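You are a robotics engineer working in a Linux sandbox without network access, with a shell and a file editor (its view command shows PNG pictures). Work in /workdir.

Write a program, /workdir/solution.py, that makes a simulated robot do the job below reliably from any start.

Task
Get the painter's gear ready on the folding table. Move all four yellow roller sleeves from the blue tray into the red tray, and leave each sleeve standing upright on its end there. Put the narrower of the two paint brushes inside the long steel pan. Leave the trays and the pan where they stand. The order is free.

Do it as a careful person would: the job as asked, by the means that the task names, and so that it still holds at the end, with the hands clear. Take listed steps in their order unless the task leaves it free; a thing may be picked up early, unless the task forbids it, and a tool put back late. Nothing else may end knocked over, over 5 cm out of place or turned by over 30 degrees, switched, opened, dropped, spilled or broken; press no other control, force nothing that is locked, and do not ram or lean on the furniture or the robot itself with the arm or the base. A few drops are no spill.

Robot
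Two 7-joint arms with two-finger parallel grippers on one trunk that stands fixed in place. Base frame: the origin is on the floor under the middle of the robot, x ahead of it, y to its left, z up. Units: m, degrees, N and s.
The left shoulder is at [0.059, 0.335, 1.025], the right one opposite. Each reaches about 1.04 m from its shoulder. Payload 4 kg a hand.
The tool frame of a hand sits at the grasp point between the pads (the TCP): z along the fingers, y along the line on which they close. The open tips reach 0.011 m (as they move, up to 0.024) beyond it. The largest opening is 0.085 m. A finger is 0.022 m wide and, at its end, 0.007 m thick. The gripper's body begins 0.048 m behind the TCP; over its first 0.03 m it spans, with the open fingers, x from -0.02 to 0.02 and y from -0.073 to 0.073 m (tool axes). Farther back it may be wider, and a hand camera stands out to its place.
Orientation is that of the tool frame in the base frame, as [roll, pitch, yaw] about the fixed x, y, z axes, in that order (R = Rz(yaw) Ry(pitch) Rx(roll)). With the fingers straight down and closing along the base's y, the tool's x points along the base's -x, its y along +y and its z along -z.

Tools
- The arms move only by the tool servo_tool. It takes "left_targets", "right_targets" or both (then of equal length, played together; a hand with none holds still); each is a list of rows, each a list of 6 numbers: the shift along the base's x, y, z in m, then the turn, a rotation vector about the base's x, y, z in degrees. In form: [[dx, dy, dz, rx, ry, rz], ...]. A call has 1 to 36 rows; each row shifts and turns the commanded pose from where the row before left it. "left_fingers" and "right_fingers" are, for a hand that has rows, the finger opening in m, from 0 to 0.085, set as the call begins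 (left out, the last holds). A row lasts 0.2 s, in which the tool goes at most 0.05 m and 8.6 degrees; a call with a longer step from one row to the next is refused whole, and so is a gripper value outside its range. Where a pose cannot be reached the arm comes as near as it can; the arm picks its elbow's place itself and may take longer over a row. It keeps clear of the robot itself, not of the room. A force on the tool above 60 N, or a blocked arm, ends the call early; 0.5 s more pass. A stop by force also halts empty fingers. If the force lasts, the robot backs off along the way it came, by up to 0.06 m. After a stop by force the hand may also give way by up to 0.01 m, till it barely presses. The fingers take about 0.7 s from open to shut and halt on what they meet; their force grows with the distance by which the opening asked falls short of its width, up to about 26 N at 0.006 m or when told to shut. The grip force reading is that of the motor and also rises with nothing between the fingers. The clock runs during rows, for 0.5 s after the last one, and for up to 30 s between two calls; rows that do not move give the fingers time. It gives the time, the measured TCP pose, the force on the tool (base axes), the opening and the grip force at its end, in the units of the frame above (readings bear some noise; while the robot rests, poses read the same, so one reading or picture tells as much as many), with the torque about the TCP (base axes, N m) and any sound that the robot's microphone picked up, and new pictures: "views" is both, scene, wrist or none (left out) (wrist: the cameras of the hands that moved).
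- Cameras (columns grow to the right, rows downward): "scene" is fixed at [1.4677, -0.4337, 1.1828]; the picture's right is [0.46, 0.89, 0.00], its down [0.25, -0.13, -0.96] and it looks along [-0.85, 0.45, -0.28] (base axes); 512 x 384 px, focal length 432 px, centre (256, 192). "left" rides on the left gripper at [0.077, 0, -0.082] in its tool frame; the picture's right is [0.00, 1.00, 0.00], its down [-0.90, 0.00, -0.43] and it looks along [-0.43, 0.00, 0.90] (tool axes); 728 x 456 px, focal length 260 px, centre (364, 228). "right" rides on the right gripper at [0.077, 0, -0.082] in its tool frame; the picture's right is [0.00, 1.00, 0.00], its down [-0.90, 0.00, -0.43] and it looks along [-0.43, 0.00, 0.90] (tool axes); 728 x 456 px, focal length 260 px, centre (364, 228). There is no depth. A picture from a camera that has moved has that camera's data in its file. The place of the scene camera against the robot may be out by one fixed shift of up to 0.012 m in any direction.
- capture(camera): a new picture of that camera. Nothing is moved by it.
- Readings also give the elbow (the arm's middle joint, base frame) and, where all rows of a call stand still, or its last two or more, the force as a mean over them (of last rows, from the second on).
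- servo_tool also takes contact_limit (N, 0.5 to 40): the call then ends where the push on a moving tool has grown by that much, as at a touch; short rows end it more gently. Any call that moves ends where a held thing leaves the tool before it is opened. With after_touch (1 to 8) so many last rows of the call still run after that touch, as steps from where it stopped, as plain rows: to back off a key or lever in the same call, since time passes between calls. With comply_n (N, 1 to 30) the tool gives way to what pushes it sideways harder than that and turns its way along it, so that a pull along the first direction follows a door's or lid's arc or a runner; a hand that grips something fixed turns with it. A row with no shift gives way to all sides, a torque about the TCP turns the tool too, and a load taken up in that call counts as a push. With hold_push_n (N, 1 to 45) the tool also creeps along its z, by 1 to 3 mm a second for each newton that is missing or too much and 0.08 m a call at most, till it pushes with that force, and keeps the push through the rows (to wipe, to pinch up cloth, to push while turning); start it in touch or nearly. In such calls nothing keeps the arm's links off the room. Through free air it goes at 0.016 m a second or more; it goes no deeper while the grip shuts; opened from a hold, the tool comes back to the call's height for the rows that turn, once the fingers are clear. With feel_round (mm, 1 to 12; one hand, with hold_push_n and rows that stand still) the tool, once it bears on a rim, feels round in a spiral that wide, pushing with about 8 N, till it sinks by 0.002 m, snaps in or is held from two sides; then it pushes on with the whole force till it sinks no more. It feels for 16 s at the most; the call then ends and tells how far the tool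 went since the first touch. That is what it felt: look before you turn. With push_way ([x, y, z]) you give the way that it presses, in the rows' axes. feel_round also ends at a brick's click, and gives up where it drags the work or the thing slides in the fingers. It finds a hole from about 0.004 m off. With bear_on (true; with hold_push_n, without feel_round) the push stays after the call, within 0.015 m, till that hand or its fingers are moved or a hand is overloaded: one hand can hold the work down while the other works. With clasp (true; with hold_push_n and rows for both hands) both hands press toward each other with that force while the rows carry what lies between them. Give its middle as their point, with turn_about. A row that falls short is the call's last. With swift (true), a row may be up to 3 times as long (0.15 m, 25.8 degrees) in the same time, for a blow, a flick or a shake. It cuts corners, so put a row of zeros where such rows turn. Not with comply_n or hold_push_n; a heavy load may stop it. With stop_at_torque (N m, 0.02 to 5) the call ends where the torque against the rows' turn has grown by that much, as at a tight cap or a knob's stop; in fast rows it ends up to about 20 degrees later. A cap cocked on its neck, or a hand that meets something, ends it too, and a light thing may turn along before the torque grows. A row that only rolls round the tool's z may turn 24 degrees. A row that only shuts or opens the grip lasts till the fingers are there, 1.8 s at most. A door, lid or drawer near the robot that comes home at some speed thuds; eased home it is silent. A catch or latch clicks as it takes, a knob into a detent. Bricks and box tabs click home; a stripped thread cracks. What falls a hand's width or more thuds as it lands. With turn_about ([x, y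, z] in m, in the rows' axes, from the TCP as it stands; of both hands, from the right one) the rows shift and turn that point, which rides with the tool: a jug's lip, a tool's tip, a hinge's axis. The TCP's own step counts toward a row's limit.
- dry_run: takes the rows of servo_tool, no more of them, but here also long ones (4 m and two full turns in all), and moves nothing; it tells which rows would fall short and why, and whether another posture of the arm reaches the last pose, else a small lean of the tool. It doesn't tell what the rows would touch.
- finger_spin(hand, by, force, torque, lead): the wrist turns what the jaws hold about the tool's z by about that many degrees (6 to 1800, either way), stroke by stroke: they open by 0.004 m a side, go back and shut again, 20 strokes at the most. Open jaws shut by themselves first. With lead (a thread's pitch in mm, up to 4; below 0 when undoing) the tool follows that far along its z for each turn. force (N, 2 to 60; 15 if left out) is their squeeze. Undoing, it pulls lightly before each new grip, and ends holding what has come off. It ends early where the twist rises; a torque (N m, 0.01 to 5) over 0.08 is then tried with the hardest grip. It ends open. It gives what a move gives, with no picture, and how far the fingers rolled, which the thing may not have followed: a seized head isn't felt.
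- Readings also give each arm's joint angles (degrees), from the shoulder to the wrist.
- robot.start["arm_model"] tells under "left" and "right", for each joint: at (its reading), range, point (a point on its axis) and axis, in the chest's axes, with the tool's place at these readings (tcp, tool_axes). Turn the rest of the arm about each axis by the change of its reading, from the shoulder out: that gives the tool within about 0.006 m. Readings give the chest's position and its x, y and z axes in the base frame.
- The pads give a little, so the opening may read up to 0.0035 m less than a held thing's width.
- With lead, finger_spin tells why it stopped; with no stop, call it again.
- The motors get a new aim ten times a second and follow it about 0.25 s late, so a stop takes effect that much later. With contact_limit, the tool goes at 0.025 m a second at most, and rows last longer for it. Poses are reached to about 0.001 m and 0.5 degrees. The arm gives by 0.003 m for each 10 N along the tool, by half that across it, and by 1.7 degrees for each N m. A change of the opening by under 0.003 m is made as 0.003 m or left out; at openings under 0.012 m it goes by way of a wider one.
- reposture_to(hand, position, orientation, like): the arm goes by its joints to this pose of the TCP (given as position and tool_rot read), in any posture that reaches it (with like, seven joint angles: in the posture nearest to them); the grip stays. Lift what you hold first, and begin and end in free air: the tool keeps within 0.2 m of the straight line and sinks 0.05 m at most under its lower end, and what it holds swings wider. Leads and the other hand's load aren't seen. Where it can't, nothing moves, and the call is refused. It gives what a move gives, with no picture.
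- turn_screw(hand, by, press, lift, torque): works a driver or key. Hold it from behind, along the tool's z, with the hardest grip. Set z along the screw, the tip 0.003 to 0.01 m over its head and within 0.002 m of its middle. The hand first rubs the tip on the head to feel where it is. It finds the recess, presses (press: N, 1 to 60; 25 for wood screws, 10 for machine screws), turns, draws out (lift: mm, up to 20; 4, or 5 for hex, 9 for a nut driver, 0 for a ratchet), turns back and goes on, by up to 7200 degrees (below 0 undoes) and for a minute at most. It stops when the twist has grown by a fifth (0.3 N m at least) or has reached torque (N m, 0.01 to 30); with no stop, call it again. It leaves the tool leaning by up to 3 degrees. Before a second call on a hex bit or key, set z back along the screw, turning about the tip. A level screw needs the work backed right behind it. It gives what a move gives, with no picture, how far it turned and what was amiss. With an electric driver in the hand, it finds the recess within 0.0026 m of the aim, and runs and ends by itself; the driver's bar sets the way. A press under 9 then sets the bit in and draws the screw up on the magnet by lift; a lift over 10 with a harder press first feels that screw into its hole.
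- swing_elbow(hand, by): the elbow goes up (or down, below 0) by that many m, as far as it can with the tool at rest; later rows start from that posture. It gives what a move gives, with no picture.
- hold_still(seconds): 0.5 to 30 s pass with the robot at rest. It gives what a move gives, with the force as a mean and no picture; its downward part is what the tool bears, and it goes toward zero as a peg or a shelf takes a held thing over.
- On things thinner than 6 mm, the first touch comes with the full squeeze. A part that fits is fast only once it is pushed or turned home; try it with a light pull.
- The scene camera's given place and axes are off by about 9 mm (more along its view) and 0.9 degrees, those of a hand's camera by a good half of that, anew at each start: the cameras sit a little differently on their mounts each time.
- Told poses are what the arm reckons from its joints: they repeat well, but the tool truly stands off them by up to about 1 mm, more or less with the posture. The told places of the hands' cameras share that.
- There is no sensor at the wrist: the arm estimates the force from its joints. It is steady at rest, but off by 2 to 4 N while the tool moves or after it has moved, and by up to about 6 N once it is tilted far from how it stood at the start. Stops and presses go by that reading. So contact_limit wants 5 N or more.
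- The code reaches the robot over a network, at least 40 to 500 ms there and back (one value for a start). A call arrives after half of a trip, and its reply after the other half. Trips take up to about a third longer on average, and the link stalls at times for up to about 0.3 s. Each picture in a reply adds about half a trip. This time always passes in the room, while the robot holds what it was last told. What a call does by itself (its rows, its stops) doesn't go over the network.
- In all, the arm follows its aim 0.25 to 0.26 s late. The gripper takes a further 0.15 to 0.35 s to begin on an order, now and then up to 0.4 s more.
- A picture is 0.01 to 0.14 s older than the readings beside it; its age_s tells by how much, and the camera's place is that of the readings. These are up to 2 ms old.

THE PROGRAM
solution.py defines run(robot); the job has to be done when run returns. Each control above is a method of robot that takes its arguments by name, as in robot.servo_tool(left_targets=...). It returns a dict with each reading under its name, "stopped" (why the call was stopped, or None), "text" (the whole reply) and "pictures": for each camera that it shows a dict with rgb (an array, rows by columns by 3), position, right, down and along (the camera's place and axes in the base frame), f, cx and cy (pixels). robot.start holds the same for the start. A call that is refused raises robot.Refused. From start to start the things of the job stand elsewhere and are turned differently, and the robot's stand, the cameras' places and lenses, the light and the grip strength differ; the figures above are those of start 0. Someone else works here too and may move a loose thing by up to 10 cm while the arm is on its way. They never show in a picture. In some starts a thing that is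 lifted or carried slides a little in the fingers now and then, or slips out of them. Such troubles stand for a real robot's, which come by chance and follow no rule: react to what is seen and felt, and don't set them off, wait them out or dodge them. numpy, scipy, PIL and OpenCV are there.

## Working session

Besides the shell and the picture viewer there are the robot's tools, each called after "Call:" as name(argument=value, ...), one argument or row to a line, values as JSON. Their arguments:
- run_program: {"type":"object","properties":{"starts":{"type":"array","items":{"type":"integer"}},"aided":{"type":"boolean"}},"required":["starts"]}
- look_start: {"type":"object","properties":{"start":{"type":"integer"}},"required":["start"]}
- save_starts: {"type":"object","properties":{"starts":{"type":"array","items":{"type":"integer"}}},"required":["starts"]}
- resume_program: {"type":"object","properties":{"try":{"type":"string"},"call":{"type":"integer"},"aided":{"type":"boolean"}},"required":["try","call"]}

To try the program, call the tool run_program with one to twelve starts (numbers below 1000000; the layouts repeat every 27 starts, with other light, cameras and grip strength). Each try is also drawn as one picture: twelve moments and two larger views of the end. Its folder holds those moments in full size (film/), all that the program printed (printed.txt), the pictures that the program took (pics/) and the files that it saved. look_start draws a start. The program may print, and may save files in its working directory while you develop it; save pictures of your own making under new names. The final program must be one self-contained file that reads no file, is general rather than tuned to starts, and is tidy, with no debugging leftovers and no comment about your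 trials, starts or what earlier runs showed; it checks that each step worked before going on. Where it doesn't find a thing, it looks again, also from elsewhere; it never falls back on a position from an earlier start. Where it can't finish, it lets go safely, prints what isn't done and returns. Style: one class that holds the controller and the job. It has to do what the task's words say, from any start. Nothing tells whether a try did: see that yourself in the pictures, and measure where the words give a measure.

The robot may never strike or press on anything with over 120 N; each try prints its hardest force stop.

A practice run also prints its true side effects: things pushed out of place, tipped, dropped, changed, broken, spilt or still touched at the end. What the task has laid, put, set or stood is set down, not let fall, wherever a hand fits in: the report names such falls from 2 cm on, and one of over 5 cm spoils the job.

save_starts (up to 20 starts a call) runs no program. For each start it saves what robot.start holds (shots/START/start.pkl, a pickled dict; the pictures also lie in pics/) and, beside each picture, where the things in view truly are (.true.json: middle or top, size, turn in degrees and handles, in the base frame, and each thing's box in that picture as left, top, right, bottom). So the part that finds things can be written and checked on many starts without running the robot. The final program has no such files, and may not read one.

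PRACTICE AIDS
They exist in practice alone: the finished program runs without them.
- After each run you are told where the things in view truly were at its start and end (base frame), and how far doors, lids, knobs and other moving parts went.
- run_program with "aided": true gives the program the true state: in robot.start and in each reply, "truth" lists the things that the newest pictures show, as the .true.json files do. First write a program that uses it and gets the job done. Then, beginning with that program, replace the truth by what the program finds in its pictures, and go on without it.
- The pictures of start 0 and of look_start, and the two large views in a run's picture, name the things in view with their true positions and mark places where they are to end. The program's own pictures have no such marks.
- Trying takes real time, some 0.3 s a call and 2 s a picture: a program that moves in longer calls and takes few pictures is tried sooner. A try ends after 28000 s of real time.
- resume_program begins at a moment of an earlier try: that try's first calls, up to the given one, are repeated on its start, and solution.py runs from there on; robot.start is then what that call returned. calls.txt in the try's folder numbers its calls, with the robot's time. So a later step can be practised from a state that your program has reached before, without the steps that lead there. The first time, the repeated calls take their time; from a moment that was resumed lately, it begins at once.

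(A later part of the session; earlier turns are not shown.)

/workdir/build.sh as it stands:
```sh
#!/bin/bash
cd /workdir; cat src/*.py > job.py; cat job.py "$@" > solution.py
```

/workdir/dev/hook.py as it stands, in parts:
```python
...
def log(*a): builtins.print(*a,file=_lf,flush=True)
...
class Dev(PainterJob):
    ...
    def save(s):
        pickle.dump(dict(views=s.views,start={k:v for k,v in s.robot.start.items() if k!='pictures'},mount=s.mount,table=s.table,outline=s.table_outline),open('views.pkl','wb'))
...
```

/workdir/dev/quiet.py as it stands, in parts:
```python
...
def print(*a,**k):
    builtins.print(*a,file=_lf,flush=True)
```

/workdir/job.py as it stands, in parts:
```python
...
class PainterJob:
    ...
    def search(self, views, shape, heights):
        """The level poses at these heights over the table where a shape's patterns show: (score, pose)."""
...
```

```bash
cd /workdir && python3 - <<'E'
import glob,re
for f in sorted(glob.glob('runs/0[0-2]*/log.txt')):
    if not re.search(r'runs/0(09|10|11|14|15|16|19|21)',f): continue
    L=open(f).read().split('\n')
    for i,l in enumerate(L):
        if re.search(r' \[0\.0\] *$',l):
            seq=[]
            for x in L[i:i+14]:
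                if 'TROUBLE' in x: seq.append('HARNESS'); break
                m=re.search(r' n\d+ \[([-\d.]+), ([-\d.]+), ([\d.]+)\] tw(\S+) ti(\d+).* o([\d.]+) g([\d.]+)',x)
                if m:
                    seq.append('%d:%.1f'%(1000*(float(m.group(3))-0.74),1000*float(m.group(6))))
                    if 'held thing' in x: seq.append('LOST'); break
                    if float(m.group(7))<3: break
            m=re.search(r' n\d+ \[([-\d.]+), ([-\d.]+), ([\d.]+)\] tw(\S+) ti(\d+).* o([\d.]+) g([\d.]+)',l)
            print(f.split('/')[1],'ti',m.group(5),'g',m.group(7),' '.join(seq))
E
```

```text
009_start0 ti 36 g 25.8 29:22.0 175:22.0 175:22.0 176:22.0 99:22.0 65:22.0 65:22.0 65:31.1
009_start12 ti 52 g 21.7 26:22.1 187:22.1 187:22.1 186:22.1 112:22.1 77:22.1 77:22.1 77:31.4
009_start15 ti 36 g 34.6 29:22.1 105:0.0 LOST
009_start15 ti 36 g 35.0 29:22.1 175:22.1 175:22.1 175:22.1 100:22.1 65:22.1 65:22.1 65:30.7
009_start2 ti 34 g 44.8 29:22.1 104:0.0 LOST
009_start2 ti 48 g 44.7 27:22.1 186:22.1 186:22.1 186:22.1 111:22.1 77:22.1 77:22.1 76:30.7
009_start22 ti 36 g 41.2 29:21.9 176:21.9 176:21.9 176:21.9 100:21.9 65:21.9 66:21.9 66:30.8
009_start9 ti 40 g 27.1 27:22.1 181:22.1 181:22.1 181:22.1 105:22.1 70:22.1 70:22.1 70:30.8
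010_start101 ti 36 g 39.4 29:22.0 175:22.0 175:22.0 176:22.0 100:22.0 65:22.0 65:22.0 65:30.8
010_start102 ti 36 g 31.6 28:22.0 176:22.0 175:22.0 176:22.0 100:22.0 65:22.0 66:22.0 66:31.1
010_start103 ti 34 g 28.8 28:22.0 175:22.0 175:22.0 174:22.0 100:22.0 64:22.0 64:22.0 64:30.8
010_start104 ti 38 g 23.4 27:22.0 173:22.0 172:22.0 172:22.0 98:22.0 65:22.0 65:22.0 64:29.2
010_start105 ti 42 g 32.9 26:22.0 154:0.0 LOST
010_start105 ti 40 g 32.9 26:22.0 180:22.0 180:22.0 104:22.0 69:22.0 70:22.0 70:31.2
010_start106 ti 34 g 29.2 29:21.9 176:21.9 176:21.9 176:21.9 100:21.9 66:21.9 66:21.9 66:31.3
010_start107 ti 36 g 24.1 28:22.0 175:22.0 174:22.0 175:22.0 99:22.0 64:22.0 64:22.0 64:31.2
010_start108 ti 36 g 37.0 28:22.0 174:22.0 173:22.0 173:22.0 98:22.0 63:22.0 63:22.0 63:30.8
010_start109 ti 36 g 40.8 28:22.0 175:22.0 175:22.0 174:22.0 99:22.0 65:22.0 65:22.0 65:30.8
010_start110 ti 36 g 20.9 29:22.0 156:0.0 LOST
010_start110 ti 32 g 20.8 28:22.0 175:22.0 176:22.0 175:22.0 100:22.0 65:22.0 65:22.0 65:31.2
010_start111 ti 34 g 23.7 28:22.0 176:22.0 175:22.0 174:22.0 99:22.0 64:22.0 65:22.0 64:31.2
010_start112 ti 36 g 39.7 29:22.0 176:22.0 175:22.0 176:22.0 100:22.0 66:22.0 66:22.0 66:31.0
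011_start117 ti 40 g 31.8 26:52.0 137:52.0 136:52.0 61:52.0 26:52.0 26:52.0 26:60.0
011_start117 ti 40 g 31.5 24:52.0 136:52.0 136:52.0 60:52.0 27:52.0 27:52.0 26:60.0
011_start117 ti 34 g 31.7 27:22.1 174:22.1 175:22.1 174:22.1 99:22.1 64:22.1 64:22.1 64:31.3
011_start120 ti 48 g 25.8 24:52.1 135:52.1 135:52.1 60:52.1 25:52.1 25:52.1 25:59.9
011_start120 ti 48 g 25.7 24:52.1 135:52.1 135:52.1 60:52.1 24:52.1 24:52.1 24:59.1
011_start120 ti 38 g 26.2 26:21.9 178:21.9 178:21.9 178:21.9 102:21.9 67:21.9 68:21.9 68:31.3
011_start121 ti 28 g 29.2 25:51.9 136:51.9 136:51.9 60:51.9 25:51.9 26:51.9 26:60.0
011_start121 ti 46 g 30.0 26:22.0 187:22.0 186:22.0 186:22.0 111:22.0 76:22.0 76:22.0 76:31.3
011_start122 ti 38 g 37.7 25:52.0 137:52.0 136:52.0 60:52.0 26:52.0 26:52.0 26:60.1
011_start122 ti 38 g 38.5 24:52.0 135:52.0 135:52.0 60:52.0 25:52.0 25:52.0 25:60.1
011_start122 ti 32 g 37.7 28:22.0 175:22.0 174:22.0 174:22.0 99:22.0 64:22.0 64:22.0 64:30.8
011_start147 ti 48 g 27.4 25:52.1 135:52.1 135:52.1 61:52.1 25:52.1 25:52.1 25:60.0
011_start147 ti 48 g 28.0 25:52.1 136:52.1 136:52.1 60:52.1 27:52.1 27:52.1 25:60.0
011_start147 ti 40 g 27.8 28:22.0 179:22.0 179:22.0 179:22.0 104:22.0 68:22.0 69:22.0 69:30.8
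011_start174 ti 40 g 39.9 24:51.9 136:51.9 135:51.9 60:51.9 25:51.9 25:51.9 25:60.0
011_start174 ti 40 g 39.5 24:51.9 135:51.9 135:51.9 59:51.9 25:51.9 25:51.9 25:60.0
011_start174 ti 36 g 40.1 28:21.9 180:21.9 180:21.9 181:21.9 105:21.9 70:21.9 70:21.9 70:31.2
014_start211 ti 22 g 22.7 25:52.0 136:52.0 135:52.0 60:52.0 25:52.0 25:52.0 25:58.5
014_start211 ti 38 g 22.4 25:22.0 178:22.0 177:22.0 HARNESS
014_start212 ti 24 g 32.6 26:52.1 137:52.1 137:52.1 61:52.1 27:52.1 27:52.1 27:58.0
014_start212 ti 40 g 32.8 27:22.1 183:22.1 185:22.1 HARNESS
014_start212 ti 10 g 32.7 28:22.1 165:22.1 165:22.1 165:22.1 90:22.1 55:22.1 55:22.1 55:31.9
014_start213 ti 20 g 29.5 26:51.9 136:51.9 136:51.9 60:51.9 26:51.9 26:51.9 26:59.3
014_start213 ti 22 g 30.1 27:21.8 171:21.8 170:21.8 HARNESS
014_start213 ti 12 g 29.6 27:21.8 165:21.8 165:21.8 165:21.8 90:21.8 54:21.8 55:21.8 55:32.0
014_start214 ti 50 g 43.9 26:21.9 190:21.9 190:21.9 HARNESS
014_start214 ti 24 g 44.0 28:21.9 171:21.9 170:21.9 170:21.9 95:21.9 61:21.9 61:21.9 60:32.0
014_start215 ti 20 g 28.5 27:52.0 138:52.0 138:52.0 62:52.0 27:52.0 28:52.0 28:58.5
014_start215 ti 36 g 28.0 29:22.1 181:22.1 182:22.1 HARNESS
014_start215 ti 14 g 27.7 29:22.1 173:22.1 172:22.1 173:22.1 97:22.1 63:22.1 62:22.1 62:32.5
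014_start216 ti 42 g 22.0 26:22.1 183:22.1 183:22.1 HARNESS
014_start216 ti 0 g 22.2 25:22.1 164:22.1 164:22.1 164:22.1 88:22.1 53:22.1 53:22.1 53:32.5
014_start217 ti 26 g 20.4 25:52.0 135:52.0 135:52.0 59:52.0 25:52.0 25:52.0 25:58.4
014_start217 ti 44 g 21.2 25:22.1 181:22.1 181:22.1 HARNESS
014_start217 ti 4 g 20.9 25:22.1 163:22.1 163:22.1 163:22.1 88:22.1 53:22.1 53:22.1 53:32.3
014_start218 ti 20 g 29.4 26:52.0 138:52.0 138:52.0 62:52.0 26:52.0 27:52.0 27:58.0
014_start218 ti 25 g 29.5 28:22.0 171:22.0 172:22.0 HARNESS
014_start218 ti 28 g 29.4 28:22.0 176:22.0 177:22.0 176:22.0 100:22.0 65:22.0 66:22.0 66:32.0
015_start221 ti 34 g 28.1 27:22.1 180:22.1 180:22.1 180:22.1 104:22.1 69:22.1
015_start222 ti 36 g 35.1 25:21.8 123:0.0 LOST
015_start222 ti 36 g 35.2 26:21.8 177:21.8 178:21.8 178:21.8 102:21.8 67:21.8 68:21.8 68:32.0
015_start223 ti 36 g 29.7 28:22.1 180:22.1 180:22.1 180:22.1 103:22.1 69:22.1 70:22.1 70:31.9
015_start224 ti 36 g 25.4 29:22.1 181:22.1 180:22.1 180:22.1 105:22.1 70:22.1 70:22.1 70:32.0
015_start225 ti 40 g 24.8 27:21.9 183:21.9 184:21.9 183:21.9 108:21.9 73:21.9 73:21.9 73:32.1
015_start226 ti 36 g 26.7 28:22.0 180:22.0 180:22.0 179:22.0 104:22.0 69:22.0 70:22.0 70:31.9
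016_start228 ti 44 g 36.7 27:21.9 182:21.9 182:21.9 HARNESS
016_start231 ti 36 g 40.9 27:21.9 179:21.9 179:21.9 HARNESS
016_start232 ti 44 g 28.7 28:22.0 184:22.0 183:22.0 HARNESS
019_start305 ti 36 g 29.1 29:22.0 180:22.0 180:22.0 181:22.0 105:22.0 70:22.0 70:22.0 70:31.9
019_start309 ti 51 g 43.7 24:22.1 188:22.1 189:22.1 113:22.1 78:22.1 78:22.1 78:32.0
021_start309 ti 50 g 43.9 26:22.1 26:22.1 190:22.1 189:22.1 114:22.1 78:22.1 79:22.1 79:32.0
021_start336 ti 50 g 44.0 26:22.0 26:22.0 188:22.0 188:22.0 113:22.0 77:22.0 78:22.0 78:31.9
021_start341 ti 36 g 21.3 30:22.1 30:22.1 181:22.1 181:22.1 106:22.1 71:22.1 71:22.1 71:32.3
021_start350 ti 32 g 20.5 29:22.0 29:22.0 175:22.0 175:22.0 100:22.0 65:22.0 65:22.0 65:31.9
021_start363 ti 50 g 19.9 25:22.0 25:22.0 189:22.0 189:0.0 LOST
021_start363 ti 36 g 19.6 29:22.0 29:22.0 181:22.0 181:22.0 105:22.0 71:22.0 71:22.0 71:32.4
021_start390 ti 50 g 27.8 26:21.8 26:21.8 190:21.8 189:21.8 114:21.8 78:21.8 78:21.8 78:31.8
```

```bash
cd /workdir && ./build.sh && cp solution.py final_v3.py && diff final_v2.py final_v3.py; awk 'length>120' solution.py | wc -l; python3 -m pyflakes solution.py 2>&1 | head; grep -n -i -E "open\(|pickle|truth|debug|start [0-9]" solution.py
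```

```text
260a261,263
>     def grip_force(self, hand):
>         return self.state[hand + "_grip_force"]
> 
311,312c314,321
<     def set_fingers(self, hand, opening, rows=5):
<         self.servo({hand: [self.aim[hand]] * rows}, **{hand + "_fingers": float(opening)})
---
>     def set_fingers(self, hand, opening):
>         """Move the fingers, and wait till their opening and their force are steady."""
>         self.servo({hand: [self.aim[hand]] * 6}, **{hand + "_fingers": float(opening)})
>         for _ in range(10):
>             width, force = self.opening(hand), self.grip_force(hand)
>             self.servo({hand: [self.aim[hand]]})
>             if abs(self.opening(hand) - width) < 0.001 and abs(self.grip_force(hand) - force) < 2:
>                 return
679c688
<                              open=WIDE_OPEN, squeeze=0.031, held=0.033, release=0.066,
---
>                              open=WIDE_OPEN, squeeze=0.026, held=0.031, release=0.066,
798c807
<         return self.opening(hand) > 0.008 and self.state[hand + "_grip_force"] > 3
---
>         return self.opening(hand) > 0.008 and self.grip_force(hand) > 3
839c848
<         self.set_fingers(hand, grip.squeeze, rows=7)
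---
>         self.set_fingers(hand, grip.squeeze)
846c855
<         """Follow a container that has been moved, as far as the hand's camera shows it."""
---
>         """Follow a container that has plainly been moved, if the hand's camera shows enough of it."""
849,853c858,865
<         if seen.visible > 30:
<             if seen.share < 0.5:
<                 seen = self.find_container([view], container.shape.layer, container.shape.size)
<             if seen is None:
<                 raise RuntimeError("the container isn't where it was")
---
>         if seen.visible < 45:
>             return
>         if seen.share < 0.35:
>             seen = self.find_container([view], container.shape.layer, container.shape.size)
>         if seen is None:
>             raise RuntimeError("the container isn't where it was")
>         distance, angle = gap(container.pose, seen.pose)
>         if seen.share > 0.55 and (distance > 0.008 or angle > 3):
886c898
<         self.set_fingers(hand, grip.release, rows=7)
---
>         self.set_fingers(hand, grip.release)
0
python3.13: No module named pyflakes
```

Call:
run_program(
  starts=[401,402,403,404,405,406,407,408,409,410,411,412],
)

```text
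start 401: the program ran to its end; ended at 310 s after 165 calls; force stops 0; side effects: none; picture: runs/022_start401/film.png
truly, at the start (base frame, m): roller sleeve middle [0.595, -0.16, 0.859], turned 0.0 degrees; brass tee bin top [0.64, -0.38, 0.744], turned 0.0 degrees; roller sleeve middle [0.595, -0.04, 0.859], turned 0.0 degrees; roller sleeve middle [0.685, -0.16, 0.859], turned 0.0 degrees; roller sleeve middle [0.685, -0.04, 0.859], turned 0.0 degrees; sash brush middle [0.898, 0.115, 0.748], turned 150.0 degrees; mud pan middle [0.63, 0.23, 0.78], turned 90.0 degrees; brass tee bin middle [0.64, -0.38, 0.77], turned 0.0 degrees
truly, at the end (base frame, m): roller sleeve middle [0.595, -0.444, 0.859], turned 0.0 degrees; roller sleeve middle [0.594, -0.317, 0.859], turned 0.0 degrees; roller sleeve middle [0.683, -0.444, 0.859], turned 0.0 degrees; roller sleeve middle [0.684, -0.317, 0.859], turned 0.0 degrees; sash brush middle [0.629, 0.231, 0.752], turned 91.0 degrees; mud pan middle [0.63, 0.23, 0.78], turned 90.0 degrees; brass tee bin middle [0.64, -0.38, 0.77], turned 0.0 degrees
truly, parts that move: tape measure hook slides from 0 (shut) to 70 (open) mm: -0 at the start, -0 to -0 on the way, -0 at the end; heat pump remote power button slides from 0 (shut) to 3 (open) mm: -0 at the start, -0 to -0 on the way, -0 at the end; heat pump remote warmer button slides from 0 (shut) to 3 (open) mm: -0 at the start, -0 to -0 on the way, -0 at the end; heat pump remote cooler button slides from 0 (shut) to 3 (open) mm: -0 at the start, -0 to -0 on the way, -0 at the end
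Looking again: the thing to be picked up isn't where it was
Done.

start 402: the program ran to its end; ended at 244 s after 146 calls; force stops 0; side effects: none; picture: runs/022_start402/film.png
truly, at the start (base frame, m): roller sleeve middle [0.595, -0.11, 0.859], turned 0.0 degrees; brass tee bin top [0.64, -0.33, 0.744], turned 0.0 degrees; roller sleeve middle [0.595, 0.01, 0.859], turned 0.0 degrees; roller sleeve middle [0.685, -0.11, 0.859], turned 0.0 degrees; roller sleeve middle [0.685, 0.01, 0.859], turned 0.0 degrees; sash brush middle [0.898, 0.165, 0.748], turned 150.0 degrees; mud pan middle [0.63, 0.28, 0.78], turned 90.0 degrees; copper elbow bin middle [0.64, -0.05, 0.77], turned 0.0 degrees; brass tee bin middle [0.64, -0.33, 0.77], turned 0.0 degrees
truly, at the end (base frame, m): roller sleeve middle [0.596, -0.393, 0.859], turned 0.0 degrees; roller sleeve middle [0.595, -0.267, 0.859], turned 0.0 degrees; roller sleeve middle [0.686, -0.395, 0.859], turned 0.0 degrees; roller sleeve middle [0.685, -0.267, 0.859], turned 0.0 degrees; sash brush middle [0.629, 0.274, 0.752], turned 89.0 degrees; mud pan middle [0.63, 0.28, 0.78], turned 90.0 degrees
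truly, parts that move: tape measure hook slides from 0 (shut) to 70 (open) mm: -0 at the start, -0 to -0 on the way, -0 at the end
Done.

start 403: the program ran to its end; ended at 241 s after 146 calls; force stops 0; side effects: none; picture: runs/022_start403/film.png
truly, at the start (base frame, m): roller sleeve middle [0.595, -0.01, 0.859], turned 0.0 degrees; brass tee bin top [0.64, -0.23, 0.744], turned 0.0 degrees; roller sleeve middle [0.595, 0.11, 0.859], turned 0.0 degrees; roller sleeve middle [0.685, -0.01, 0.859], turned 0.0 degrees; roller sleeve middle [0.685, 0.11, 0.859], turned 0.0 degrees; sash brush middle [0.898, 0.265, 0.748], turned 150.0 degrees; mud pan middle [0.63, 0.38, 0.78], turned 90.0 degrees; brass tee bin middle [0.64, -0.23, 0.77], turned 0.0 degrees; copper elbow bin middle [0.64, 0.05, 0.77], turned 0.0 degrees
truly, at the end (base frame, m): roller sleeve middle [0.595, -0.292, 0.859], turned 0.0 degrees; brass tee bin top [0.64, -0.23, 0.744], turned 0.0 degrees; roller sleeve middle [0.596, -0.165, 0.859], turned 0.0 degrees; roller sleeve middle [0.686, -0.293, 0.859], turned 0.0 degrees; roller sleeve middle [0.685, -0.164, 0.859], turned 0.0 degrees; sash brush middle [0.631, 0.372, 0.752], turned 91.0 degrees; mud pan middle [0.63, 0.38, 0.78], turned 90.0 degrees
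Done.

start 404: the program ran to its end; ended at 341 s after 195 calls; force stops 0; side effects: none; picture: runs/022_start404/film.png
truly, at the start (base frame, m): roller sleeve middle [0.595, -0.11, 0.859], turned 0.0 degrees; brass tee bin top [0.64, -0.33, 0.744], turned 0.0 degrees; roller sleeve middle [0.595, 0.01, 0.859], turned 0.0 degrees; roller sleeve middle [0.685, -0.11, 0.859], turned 0.0 degrees; roller sleeve middle [0.685, 0.01, 0.859], turned 0.0 degrees; sash brush middle [0.898, 0.165, 0.748], turned 150.0 degrees; mud pan middle [0.63, 0.28, 0.78], turned 90.0 degrees; brass tee bin middle [0.64, -0.33, 0.77], turned 0.0 degrees; copper elbow bin middle [0.64, -0.05, 0.77], turned 0.0 degrees
truly, at the end (base frame, m): roller sleeve middle [0.593, -0.393, 0.859], turned 0.0 degrees; roller sleeve middle [0.594, -0.266, 0.859], turned 0.0 degrees; roller sleeve middle [0.684, -0.395, 0.859], turned 0.0 degrees; roller sleeve middle [0.685, -0.267, 0.859], turned 0.0 degrees; sash brush middle [0.631, 0.274, 0.752], turned 91.0 degrees; mud pan middle [0.63, 0.28, 0.78], turned 90.0 degrees
truly, parts that move: heat pump remote power button slides from 0 (shut) to 3 (open) mm: -0 at the start, -0 to -0 on the way, -0 at the end; heat pump remote warmer button slides from 0 (shut) to 3 (open) mm: -0 at the start, -0 to -0 on the way, -0 at the end; heat pump remote cooler button slides from 0 (shut) to 3 (open) mm: -0 at the start, -0 to -0 on the way, -0 at the end
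Looking again: the left hand touched something on its way down
Done.

start 405: the program ran to its end; ended at 276 s after 145 calls; force stops 0; side effects: none; picture: runs/022_start405/film.png
truly, at the start (base frame, m): roller sleeve middle [0.595, -0.11, 0.859], turned 0.0 degrees; brass tee bin top [0.64, -0.33, 0.744], turned 0.0 degrees; roller sleeve middle [0.595, 0.01, 0.859], turned 0.0 degrees; roller sleeve middle [0.685, -0.11, 0.859], turned 0.0 degrees; roller sleeve middle [0.685, 0.01, 0.859], turned 0.0 degrees; sash brush middle [0.898, 0.165, 0.748], turned 150.0 degrees; mud pan middle [0.63, 0.28, 0.78], turned 90.0 degrees; copper elbow bin middle [0.64, -0.05, 0.77], turned 0.0 degrees
truly, at the end (base frame, m): roller sleeve middle [0.596, -0.394, 0.859], turned 0.0 degrees; roller sleeve middle [0.595, -0.267, 0.859], turned 0.0 degrees; roller sleeve middle [0.685, -0.394, 0.859], turned 0.0 degrees; roller sleeve middle [0.685, -0.266, 0.859], turned 0.0 degrees; sash brush middle [0.631, 0.278, 0.752], turned 89.0 degrees; mud pan middle [0.63, 0.28, 0.78], turned 90.0 degrees
Done.

start 406: the program ran to its end; ended at 247 s after 146 calls; force stops 0; side effects: none; picture: runs/022_start406/film.png
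truly, at the start (base frame, m): roller sleeve middle [0.595, -0.11, 0.859], turned 0.0 degrees; brass tee bin top [0.64, -0.33, 0.744], turned 0.0 degrees; roller sleeve middle [0.595, 0.01, 0.859], turned 0.0 degrees; roller sleeve middle [0.685, -0.11, 0.859], turned 0.0 degrees; roller sleeve middle [0.685, 0.01, 0.859], turned 0.0 degrees; sash brush middle [0.898, 0.165, 0.748], turned 150.0 degrees; mud pan middle [0.63, 0.28, 0.78], turned 90.0 degrees; copper elbow bin middle [0.64, -0.05, 0.77], turned 0.0 degrees; brass tee bin middle [0.64, -0.33, 0.77], turned 0.0 degrees
truly, at the end (base frame, m): roller sleeve middle [0.595, -0.394, 0.859], turned 0.0 degrees; roller sleeve middle [0.596, -0.266, 0.859], turned 0.0 degrees; roller sleeve middle [0.686, -0.395, 0.859], turned 0.0 degrees; roller sleeve middle [0.685, -0.267, 0.859], turned 0.0 degrees; sash brush middle [0.628, 0.277, 0.752], turned 91.0 degrees; mud pan middle [0.63, 0.28, 0.78], turned 90.0 degrees
truly, parts that move: heat pump remote power button slides from 0 (shut) to 3 (open) mm: -0 at the start, -0 to -0 on the way, -0 at the end; heat pump remote warmer button slides from 0 (shut) to 3 (open) mm: -0 at the start, -0 to -0 on the way, -0 at the end; heat pump remote cooler button slides from 0 (shut) to 3 (open) mm: -0 at the start, -0 to -0 on the way, -0 at the end
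Done.

start 407: the program ran to its end; ended at 291 s after 145 calls; force stops 0; side effects: none; picture: runs/022_start407/film.png
truly, at the start (base frame, m): roller sleeve middle [0.595, -0.01, 0.859], turned 0.0 degrees; brass tee bin top [0.64, -0.23, 0.744], turned 0.0 degrees; roller sleeve middle [0.595, 0.11, 0.859], turned 0.0 degrees; roller sleeve middle [0.685, -0.01, 0.859], turned 0.0 degrees; roller sleeve middle [0.685, 0.11, 0.859], turned 0.0 degrees; sash brush middle [0.898, 0.265, 0.748], turned 150.0 degrees; mud pan middle [0.63, 0.38, 0.78], turned 90.0 degrees; brass tee bin middle [0.64, -0.23, 0.77], turned 0.0 degrees; copper elbow bin middle [0.64, 0.05, 0.77], turned 0.0 degrees
truly, at the end (base frame, m): roller sleeve middle [0.595, -0.293, 0.859], turned 0.0 degrees; brass tee bin top [0.64, -0.23, 0.744], turned 0.0 degrees; roller sleeve middle [0.595, -0.165, 0.859], turned 0.0 degrees; roller sleeve middle [0.684, -0.292, 0.859], turned 0.0 degrees; roller sleeve middle [0.684, -0.164, 0.859], turned 0.0 degrees; sash brush middle [0.635, 0.374, 0.752], turned 88.0 degrees; mud pan middle [0.63, 0.38, 0.78], turned 90.0 degrees
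Done.

start 408: the program ran to its end; ended at 321 s after 171 calls; force stops 0; side effects: none; picture: runs/022_start408/film.png
truly, at the start (base frame, m): roller sleeve middle [0.595, -0.01, 0.859], turned 0.0 degrees; brass tee bin top [0.64, -0.23, 0.744], turned 0.0 degrees; roller sleeve middle [0.595, 0.11, 0.859], turned 0.0 degrees; roller sleeve middle [0.685, -0.01, 0.859], turned 0.0 degrees; roller sleeve middle [0.685, 0.11, 0.859], turned 0.0 degrees; sash brush middle [0.898, 0.265, 0.748], turned 150.0 degrees; mud pan middle [0.63, 0.38, 0.78], turned 90.0 degrees; brass tee bin middle [0.64, -0.23, 0.77], turned 0.0 degrees; copper elbow bin middle [0.64, 0.05, 0.77], turned 0.0 degrees
truly, at the end (base frame, m): roller sleeve middle [0.595, -0.293, 0.859], turned 0.0 degrees; brass tee bin top [0.64, -0.23, 0.744], turned 0.0 degrees; roller sleeve middle [0.594, -0.165, 0.859], turned 0.0 degrees; roller sleeve middle [0.685, -0.292, 0.859], turned 0.0 degrees; roller sleeve middle [0.685, -0.165, 0.859], turned 0.0 degrees; sash brush middle [0.631, 0.374, 0.752], turned 90.0 degrees; mud pan middle [0.63, 0.38, 0.78], turned 90.0 degrees
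truly, parts that move: tape measure hook slides from 0 (shut) to 70 (open) mm: -0 at the start, -0 to -0 on the way, -0 at the end; heat pump remote power button slides from 0 (shut) to 3 (open) mm: -0 at the start, -0 to -0 on the way, -0 at the end; heat pump remote warmer button slides from 0 (shut) to 3 (open) mm: -0 at the start, -0 to -0 on the way, -0 at the end; heat pump remote cooler button slides from 0 (shut) to 3 (open) mm: -0 at the start, -0 to -0 on the way, -0 at the end
Looking again: the left hand lost what it held
Done.

start 409: the program ran to its end; ended at 309 s after 173 calls; force stops 0; side effects: none; picture: runs/022_start409/film.png
truly, at the start (base frame, m): roller sleeve middle [0.595, -0.06, 0.859], turned 0.0 degrees; brass tee bin top [0.64, -0.28, 0.744], turned 0.0 degrees; roller sleeve middle [0.595, 0.06, 0.859], turned 0.0 degrees; roller sleeve middle [0.685, -0.06, 0.859], turned 0.0 degrees; roller sleeve middle [0.685, 0.06, 0.859], turned 0.0 degrees; sash brush middle [0.898, 0.215, 0.748], turned 150.0 degrees; mud pan middle [0.63, 0.33, 0.78], turned 90.0 degrees; brass tee bin middle [0.64, -0.28, 0.77], turned 0.0 degrees; copper elbow bin middle [0.64, 0.0, 0.77], turned 0.0 degrees
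truly, at the end (base frame, m): roller sleeve middle [0.595, -0.343, 0.859], turned 0.0 degrees; roller sleeve middle [0.595, -0.216, 0.859], turned 0.0 degrees; roller sleeve middle [0.685, -0.344, 0.859], turned 0.0 degrees; roller sleeve middle [0.684, -0.215, 0.859], turned 0.0 degrees; sash brush middle [0.628, 0.326, 0.752], turned 90.0 degrees; mud pan middle [0.63, 0.33, 0.78], turned 90.0 degrees
Looking again: the left hand lost what it held
Done.

start 410: the program ran to its end; ended at 237 s after 147 calls; force stops 0; side effects: none; picture: runs/022_start410/film.png
truly, at the start (base frame, m): roller sleeve middle [0.595, -0.01, 0.859], turned 0.0 degrees; brass tee bin top [0.64, -0.23, 0.744], turned 0.0 degrees; roller sleeve middle [0.595, 0.11, 0.859], turned 0.0 degrees; roller sleeve middle [0.685, -0.01, 0.859], turned 0.0 degrees; roller sleeve middle [0.685, 0.11, 0.859], turned 0.0 degrees; sash brush middle [0.898, 0.265, 0.748], turned 150.0 degrees; mud pan middle [0.63, 0.38, 0.78], turned 90.0 degrees; brass tee bin middle [0.64, -0.23, 0.77], turned 0.0 degrees; copper elbow bin middle [0.64, 0.05, 0.77], turned 0.0 degrees
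truly, at the end (base frame, m): roller sleeve middle [0.595, -0.292, 0.859], turned 0.0 degrees; brass tee bin top [0.64, -0.23, 0.744], turned 0.0 degrees; roller sleeve middle [0.596, -0.164, 0.859], turned 0.0 degrees; roller sleeve middle [0.684, -0.294, 0.859], turned 0.0 degrees; roller sleeve middle [0.686, -0.165, 0.859], turned 0.0 degrees; sash brush middle [0.628, 0.372, 0.752], turned 89.0 degrees; mud pan middle [0.63, 0.38, 0.78], turned 90.0 degrees
Done.

start 411: the program ran to its end; ended at 275 s after 145 calls; force stops 0; side effects: none; picture: runs/022_start411/film.png
truly, at the start (base frame, m): roller sleeve middle [0.595, -0.16, 0.859], turned 0.0 degrees; brass tee bin top [0.64, -0.38, 0.744], turned 0.0 degrees; roller sleeve middle [0.595, -0.04, 0.859], turned 0.0 degrees; roller sleeve middle [0.685, -0.16, 0.859], turned 0.0 degrees; roller sleeve middle [0.685, -0.04, 0.859], turned 0.0 degrees; sash brush middle [0.898, 0.115, 0.748], turned 150.0 degrees; mud pan middle [0.63, 0.23, 0.78], turned 90.0 degrees; brass tee bin middle [0.64, -0.38, 0.77], turned 0.0 degrees; copper elbow bin middle [0.64, -0.1, 0.77], turned 0.0 degrees
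truly, at the end (base frame, m): roller sleeve middle [0.594, -0.443, 0.859], turned 0.0 degrees; roller sleeve middle [0.595, -0.317, 0.859], turned 0.0 degrees; roller sleeve middle [0.686, -0.443, 0.859], turned 0.0 degrees; roller sleeve middle [0.685, -0.315, 0.859], turned 0.0 degrees; sash brush middle [0.631, 0.229, 0.752], turned 92.0 degrees; mud pan middle [0.63, 0.23, 0.78], turned 90.0 degrees; brass tee bin middle [0.64, -0.38, 0.77], turned 0.0 degrees
truly, parts that move: heat pump remote power button slides from 0 (shut) to 3 (open) mm: -0 at the start, -0 to -0 on the way, -0 at the end; heat pump remote warmer button slides from 0 (shut) to 3 (open) mm: -0 at the start, -0 to -0 on the way, -0 at the end; heat pump remote cooler button slides from 0 (shut) to 3 (open) mm: -0 at the start, -0 to -0 on the way, -0 at the end
Done.

start 412: the program ran to its end; ended at 267 s after 146 calls; force stops 0; side effects: none; picture: runs/022_start412/film.png
truly, at the start (base frame, m): roller sleeve middle [0.595, -0.11, 0.859], turned 0.0 degrees; brass tee bin top [0.64, -0.33, 0.744], turned 0.0 degrees; roller sleeve middle [0.595, 0.01, 0.859], turned 0.0 degrees; roller sleeve middle [0.685, -0.11, 0.859], turned 0.0 degrees; roller sleeve middle [0.685, 0.01, 0.859], turned 0.0 degrees; sash brush middle [0.898, 0.165, 0.748], turned 150.0 degrees; mud pan middle [0.63, 0.28, 0.78], turned 90.0 degrees; brass tee bin middle [0.64, -0.33, 0.77], turned 0.0 degrees; copper elbow bin middle [0.64, -0.05, 0.77], turned 0.0 degrees
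truly, at the end (base frame, m): roller sleeve middle [0.593, -0.393, 0.859], turned 0.0 degrees; roller sleeve middle [0.593, -0.265, 0.859], turned 0.0 degrees; roller sleeve middle [0.683, -0.394, 0.859], turned 0.0 degrees; roller sleeve middle [0.685, -0.266, 0.859], turned 0.0 degrees; sash brush middle [0.631, 0.278, 0.752], turned 90.0 degrees; mud pan middle [0.63, 0.28, 0.78], turned 90.0 degrees
Done.
```

```bash
cd /workdir; sed -n '108,200p' runs/022_start404/calls.txt | tr '\n' ';'; echo; ls runs/022_start404/pics | grep png | tr '\n' ' '
```

```text
108 163.3 s servo_tool;109 165.7 s servo_tool;110 165.8 s capture;111 167.8 s servo_tool;112 171.2 s servo_tool;113 171.3 s dry_run;114 177.3 s servo_tool;115 177.4 s capture;116 178.8 s servo_tool;117 182.7 s servo_tool;118 185.9 s servo_tool;119 190.1 s servo_tool;120 190.2 s capture;121 190.3 s capture;122 193.2 s servo_tool;123 193.2 s capture;124 193.4 s capture;125 195.4 s servo_tool;126 195.5 s capture;127 195.6 s capture;128 198.4 s servo_tool;129 198.5 s capture;130 198.6 s capture;131 216.6 s servo_tool;132 216.7 s dry_run;133 221.6 s servo_tool;134 221.7 s capture;135 223.4 s servo_tool;136 227.2 s servo_tool;137 227.3 s capture;138 229.8 s servo_tool;139 230.5 s servo_tool;140 230.6 s dry_run;141 232.8 s servo_tool;142 235.0 s servo_tool;143 237.0 s servo_tool;144 239.4 s servo_tool;145 240.5 s servo_tool;146 242.7 s servo_tool;147 243.5 s servo_tool;148 245.9 s servo_tool;149 248.4 s servo_tool;150 252.6 s servo_tool;151 252.7 s capture;152 252.8 s capture;153 255.7 s servo_tool;154 255.8 s capture;155 255.9 s capture;156 257.9 s servo_tool;157 258.0 s capture;158 258.1 s capture;159 261.0 s servo_tool;160 261.0 s capture;161 261.2 s capture;162 277.9 s servo_tool;163 278.0 s dry_run;164 283.0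 s servo_tool;165 283.1 s capture;166 284.6 s servo_tool;167 288.4 s servo_tool;168 288.5 s capture;169 291.1 s servo_tool;170 291.8 s servo_tool;171 291.9 s dry_run;172 294.5 s servo_tool;173 299.3 s servo_tool;174 299.4 s capture;175 299.6 s dry_run;176 301.6 s servo_tool;177 304.0 s servo_tool;178 305.1 s servo_tool;179 307.3 s servo_tool;180 308.1 s servo_tool;181 310.5 s servo_tool;182 312.8 s servo_tool;183 317.0 s servo_tool;184 317.1 s capture;185 317.2 s capture;186 320.1 s servo_tool;187 320.1 s capture;188 320.3 s capture;189 322.3 s servo_tool;190 322.4 s capture;191 322.5 s capture;192 325.4 s servo_tool;193 325.4 s capture;194 325.6 s capture;195 341.4 s servo_tool;
000_left.png 000_right.png 000_scene.png 005_left.png 006_right.png 008_left.png 009_right.png 012_left.png 013_right.png 015_left.png 016_right.png 019_left.png 020_right.png 022_left.png 023_right.png 026_left.png 027_right.png 029_left.png 030_right.png 033_left.png 034_right.png 039_right.png 043_right.png 050_right.png 060_right.png 064_right.png 067_right.png 075_right.png 085_right.png 088_right.png 092_right.png 100_right.png 109_right.png 113_right.png 116_right.png 123_right.png 133_right.png 139_left.png 145_left.png 146_right.png 148_left.png 149_right.png 151_left.png 152_right.png 154_left.png 155_right.png 160_left.png 163_left.png 179_left.png 180_right.png 183_left.png 184_right.png 186_left.png 187_right.png 189_left.png 190_right.png 195_left.png 198_left.png 205_left.png 216_left.png 217_right.png 219_left.png 220_right.png 222_left.png 223_right.png 225_left.png 226_right.png 
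```

View /workdir/runs/022_start404/film.png

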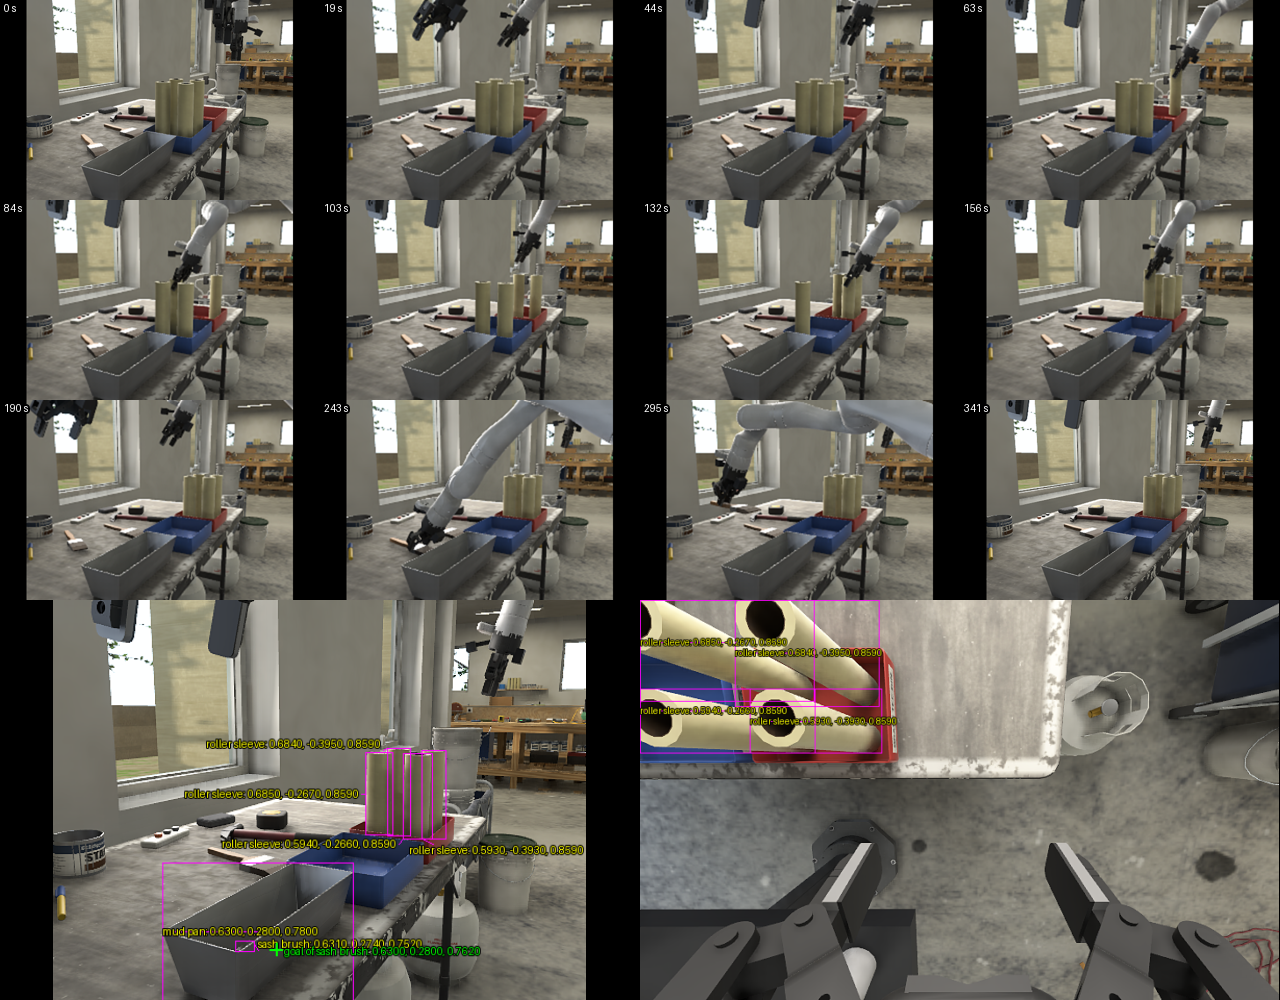

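```bash
cd /workdir && python3 - <<'E'
from PIL import Image
d='runs/022_start404/pics/'
n=['022_left','139_left','145_left','160_left']
W=Image.new('RGB',(728*2,456*2))
for i,x in enumerate(n): W.paste(Image.open(d+x+'.png').convert('RGB'),(728*(i%2),456*(i//2)))
W.save('m.png')
E
```

```text
(no output)
```

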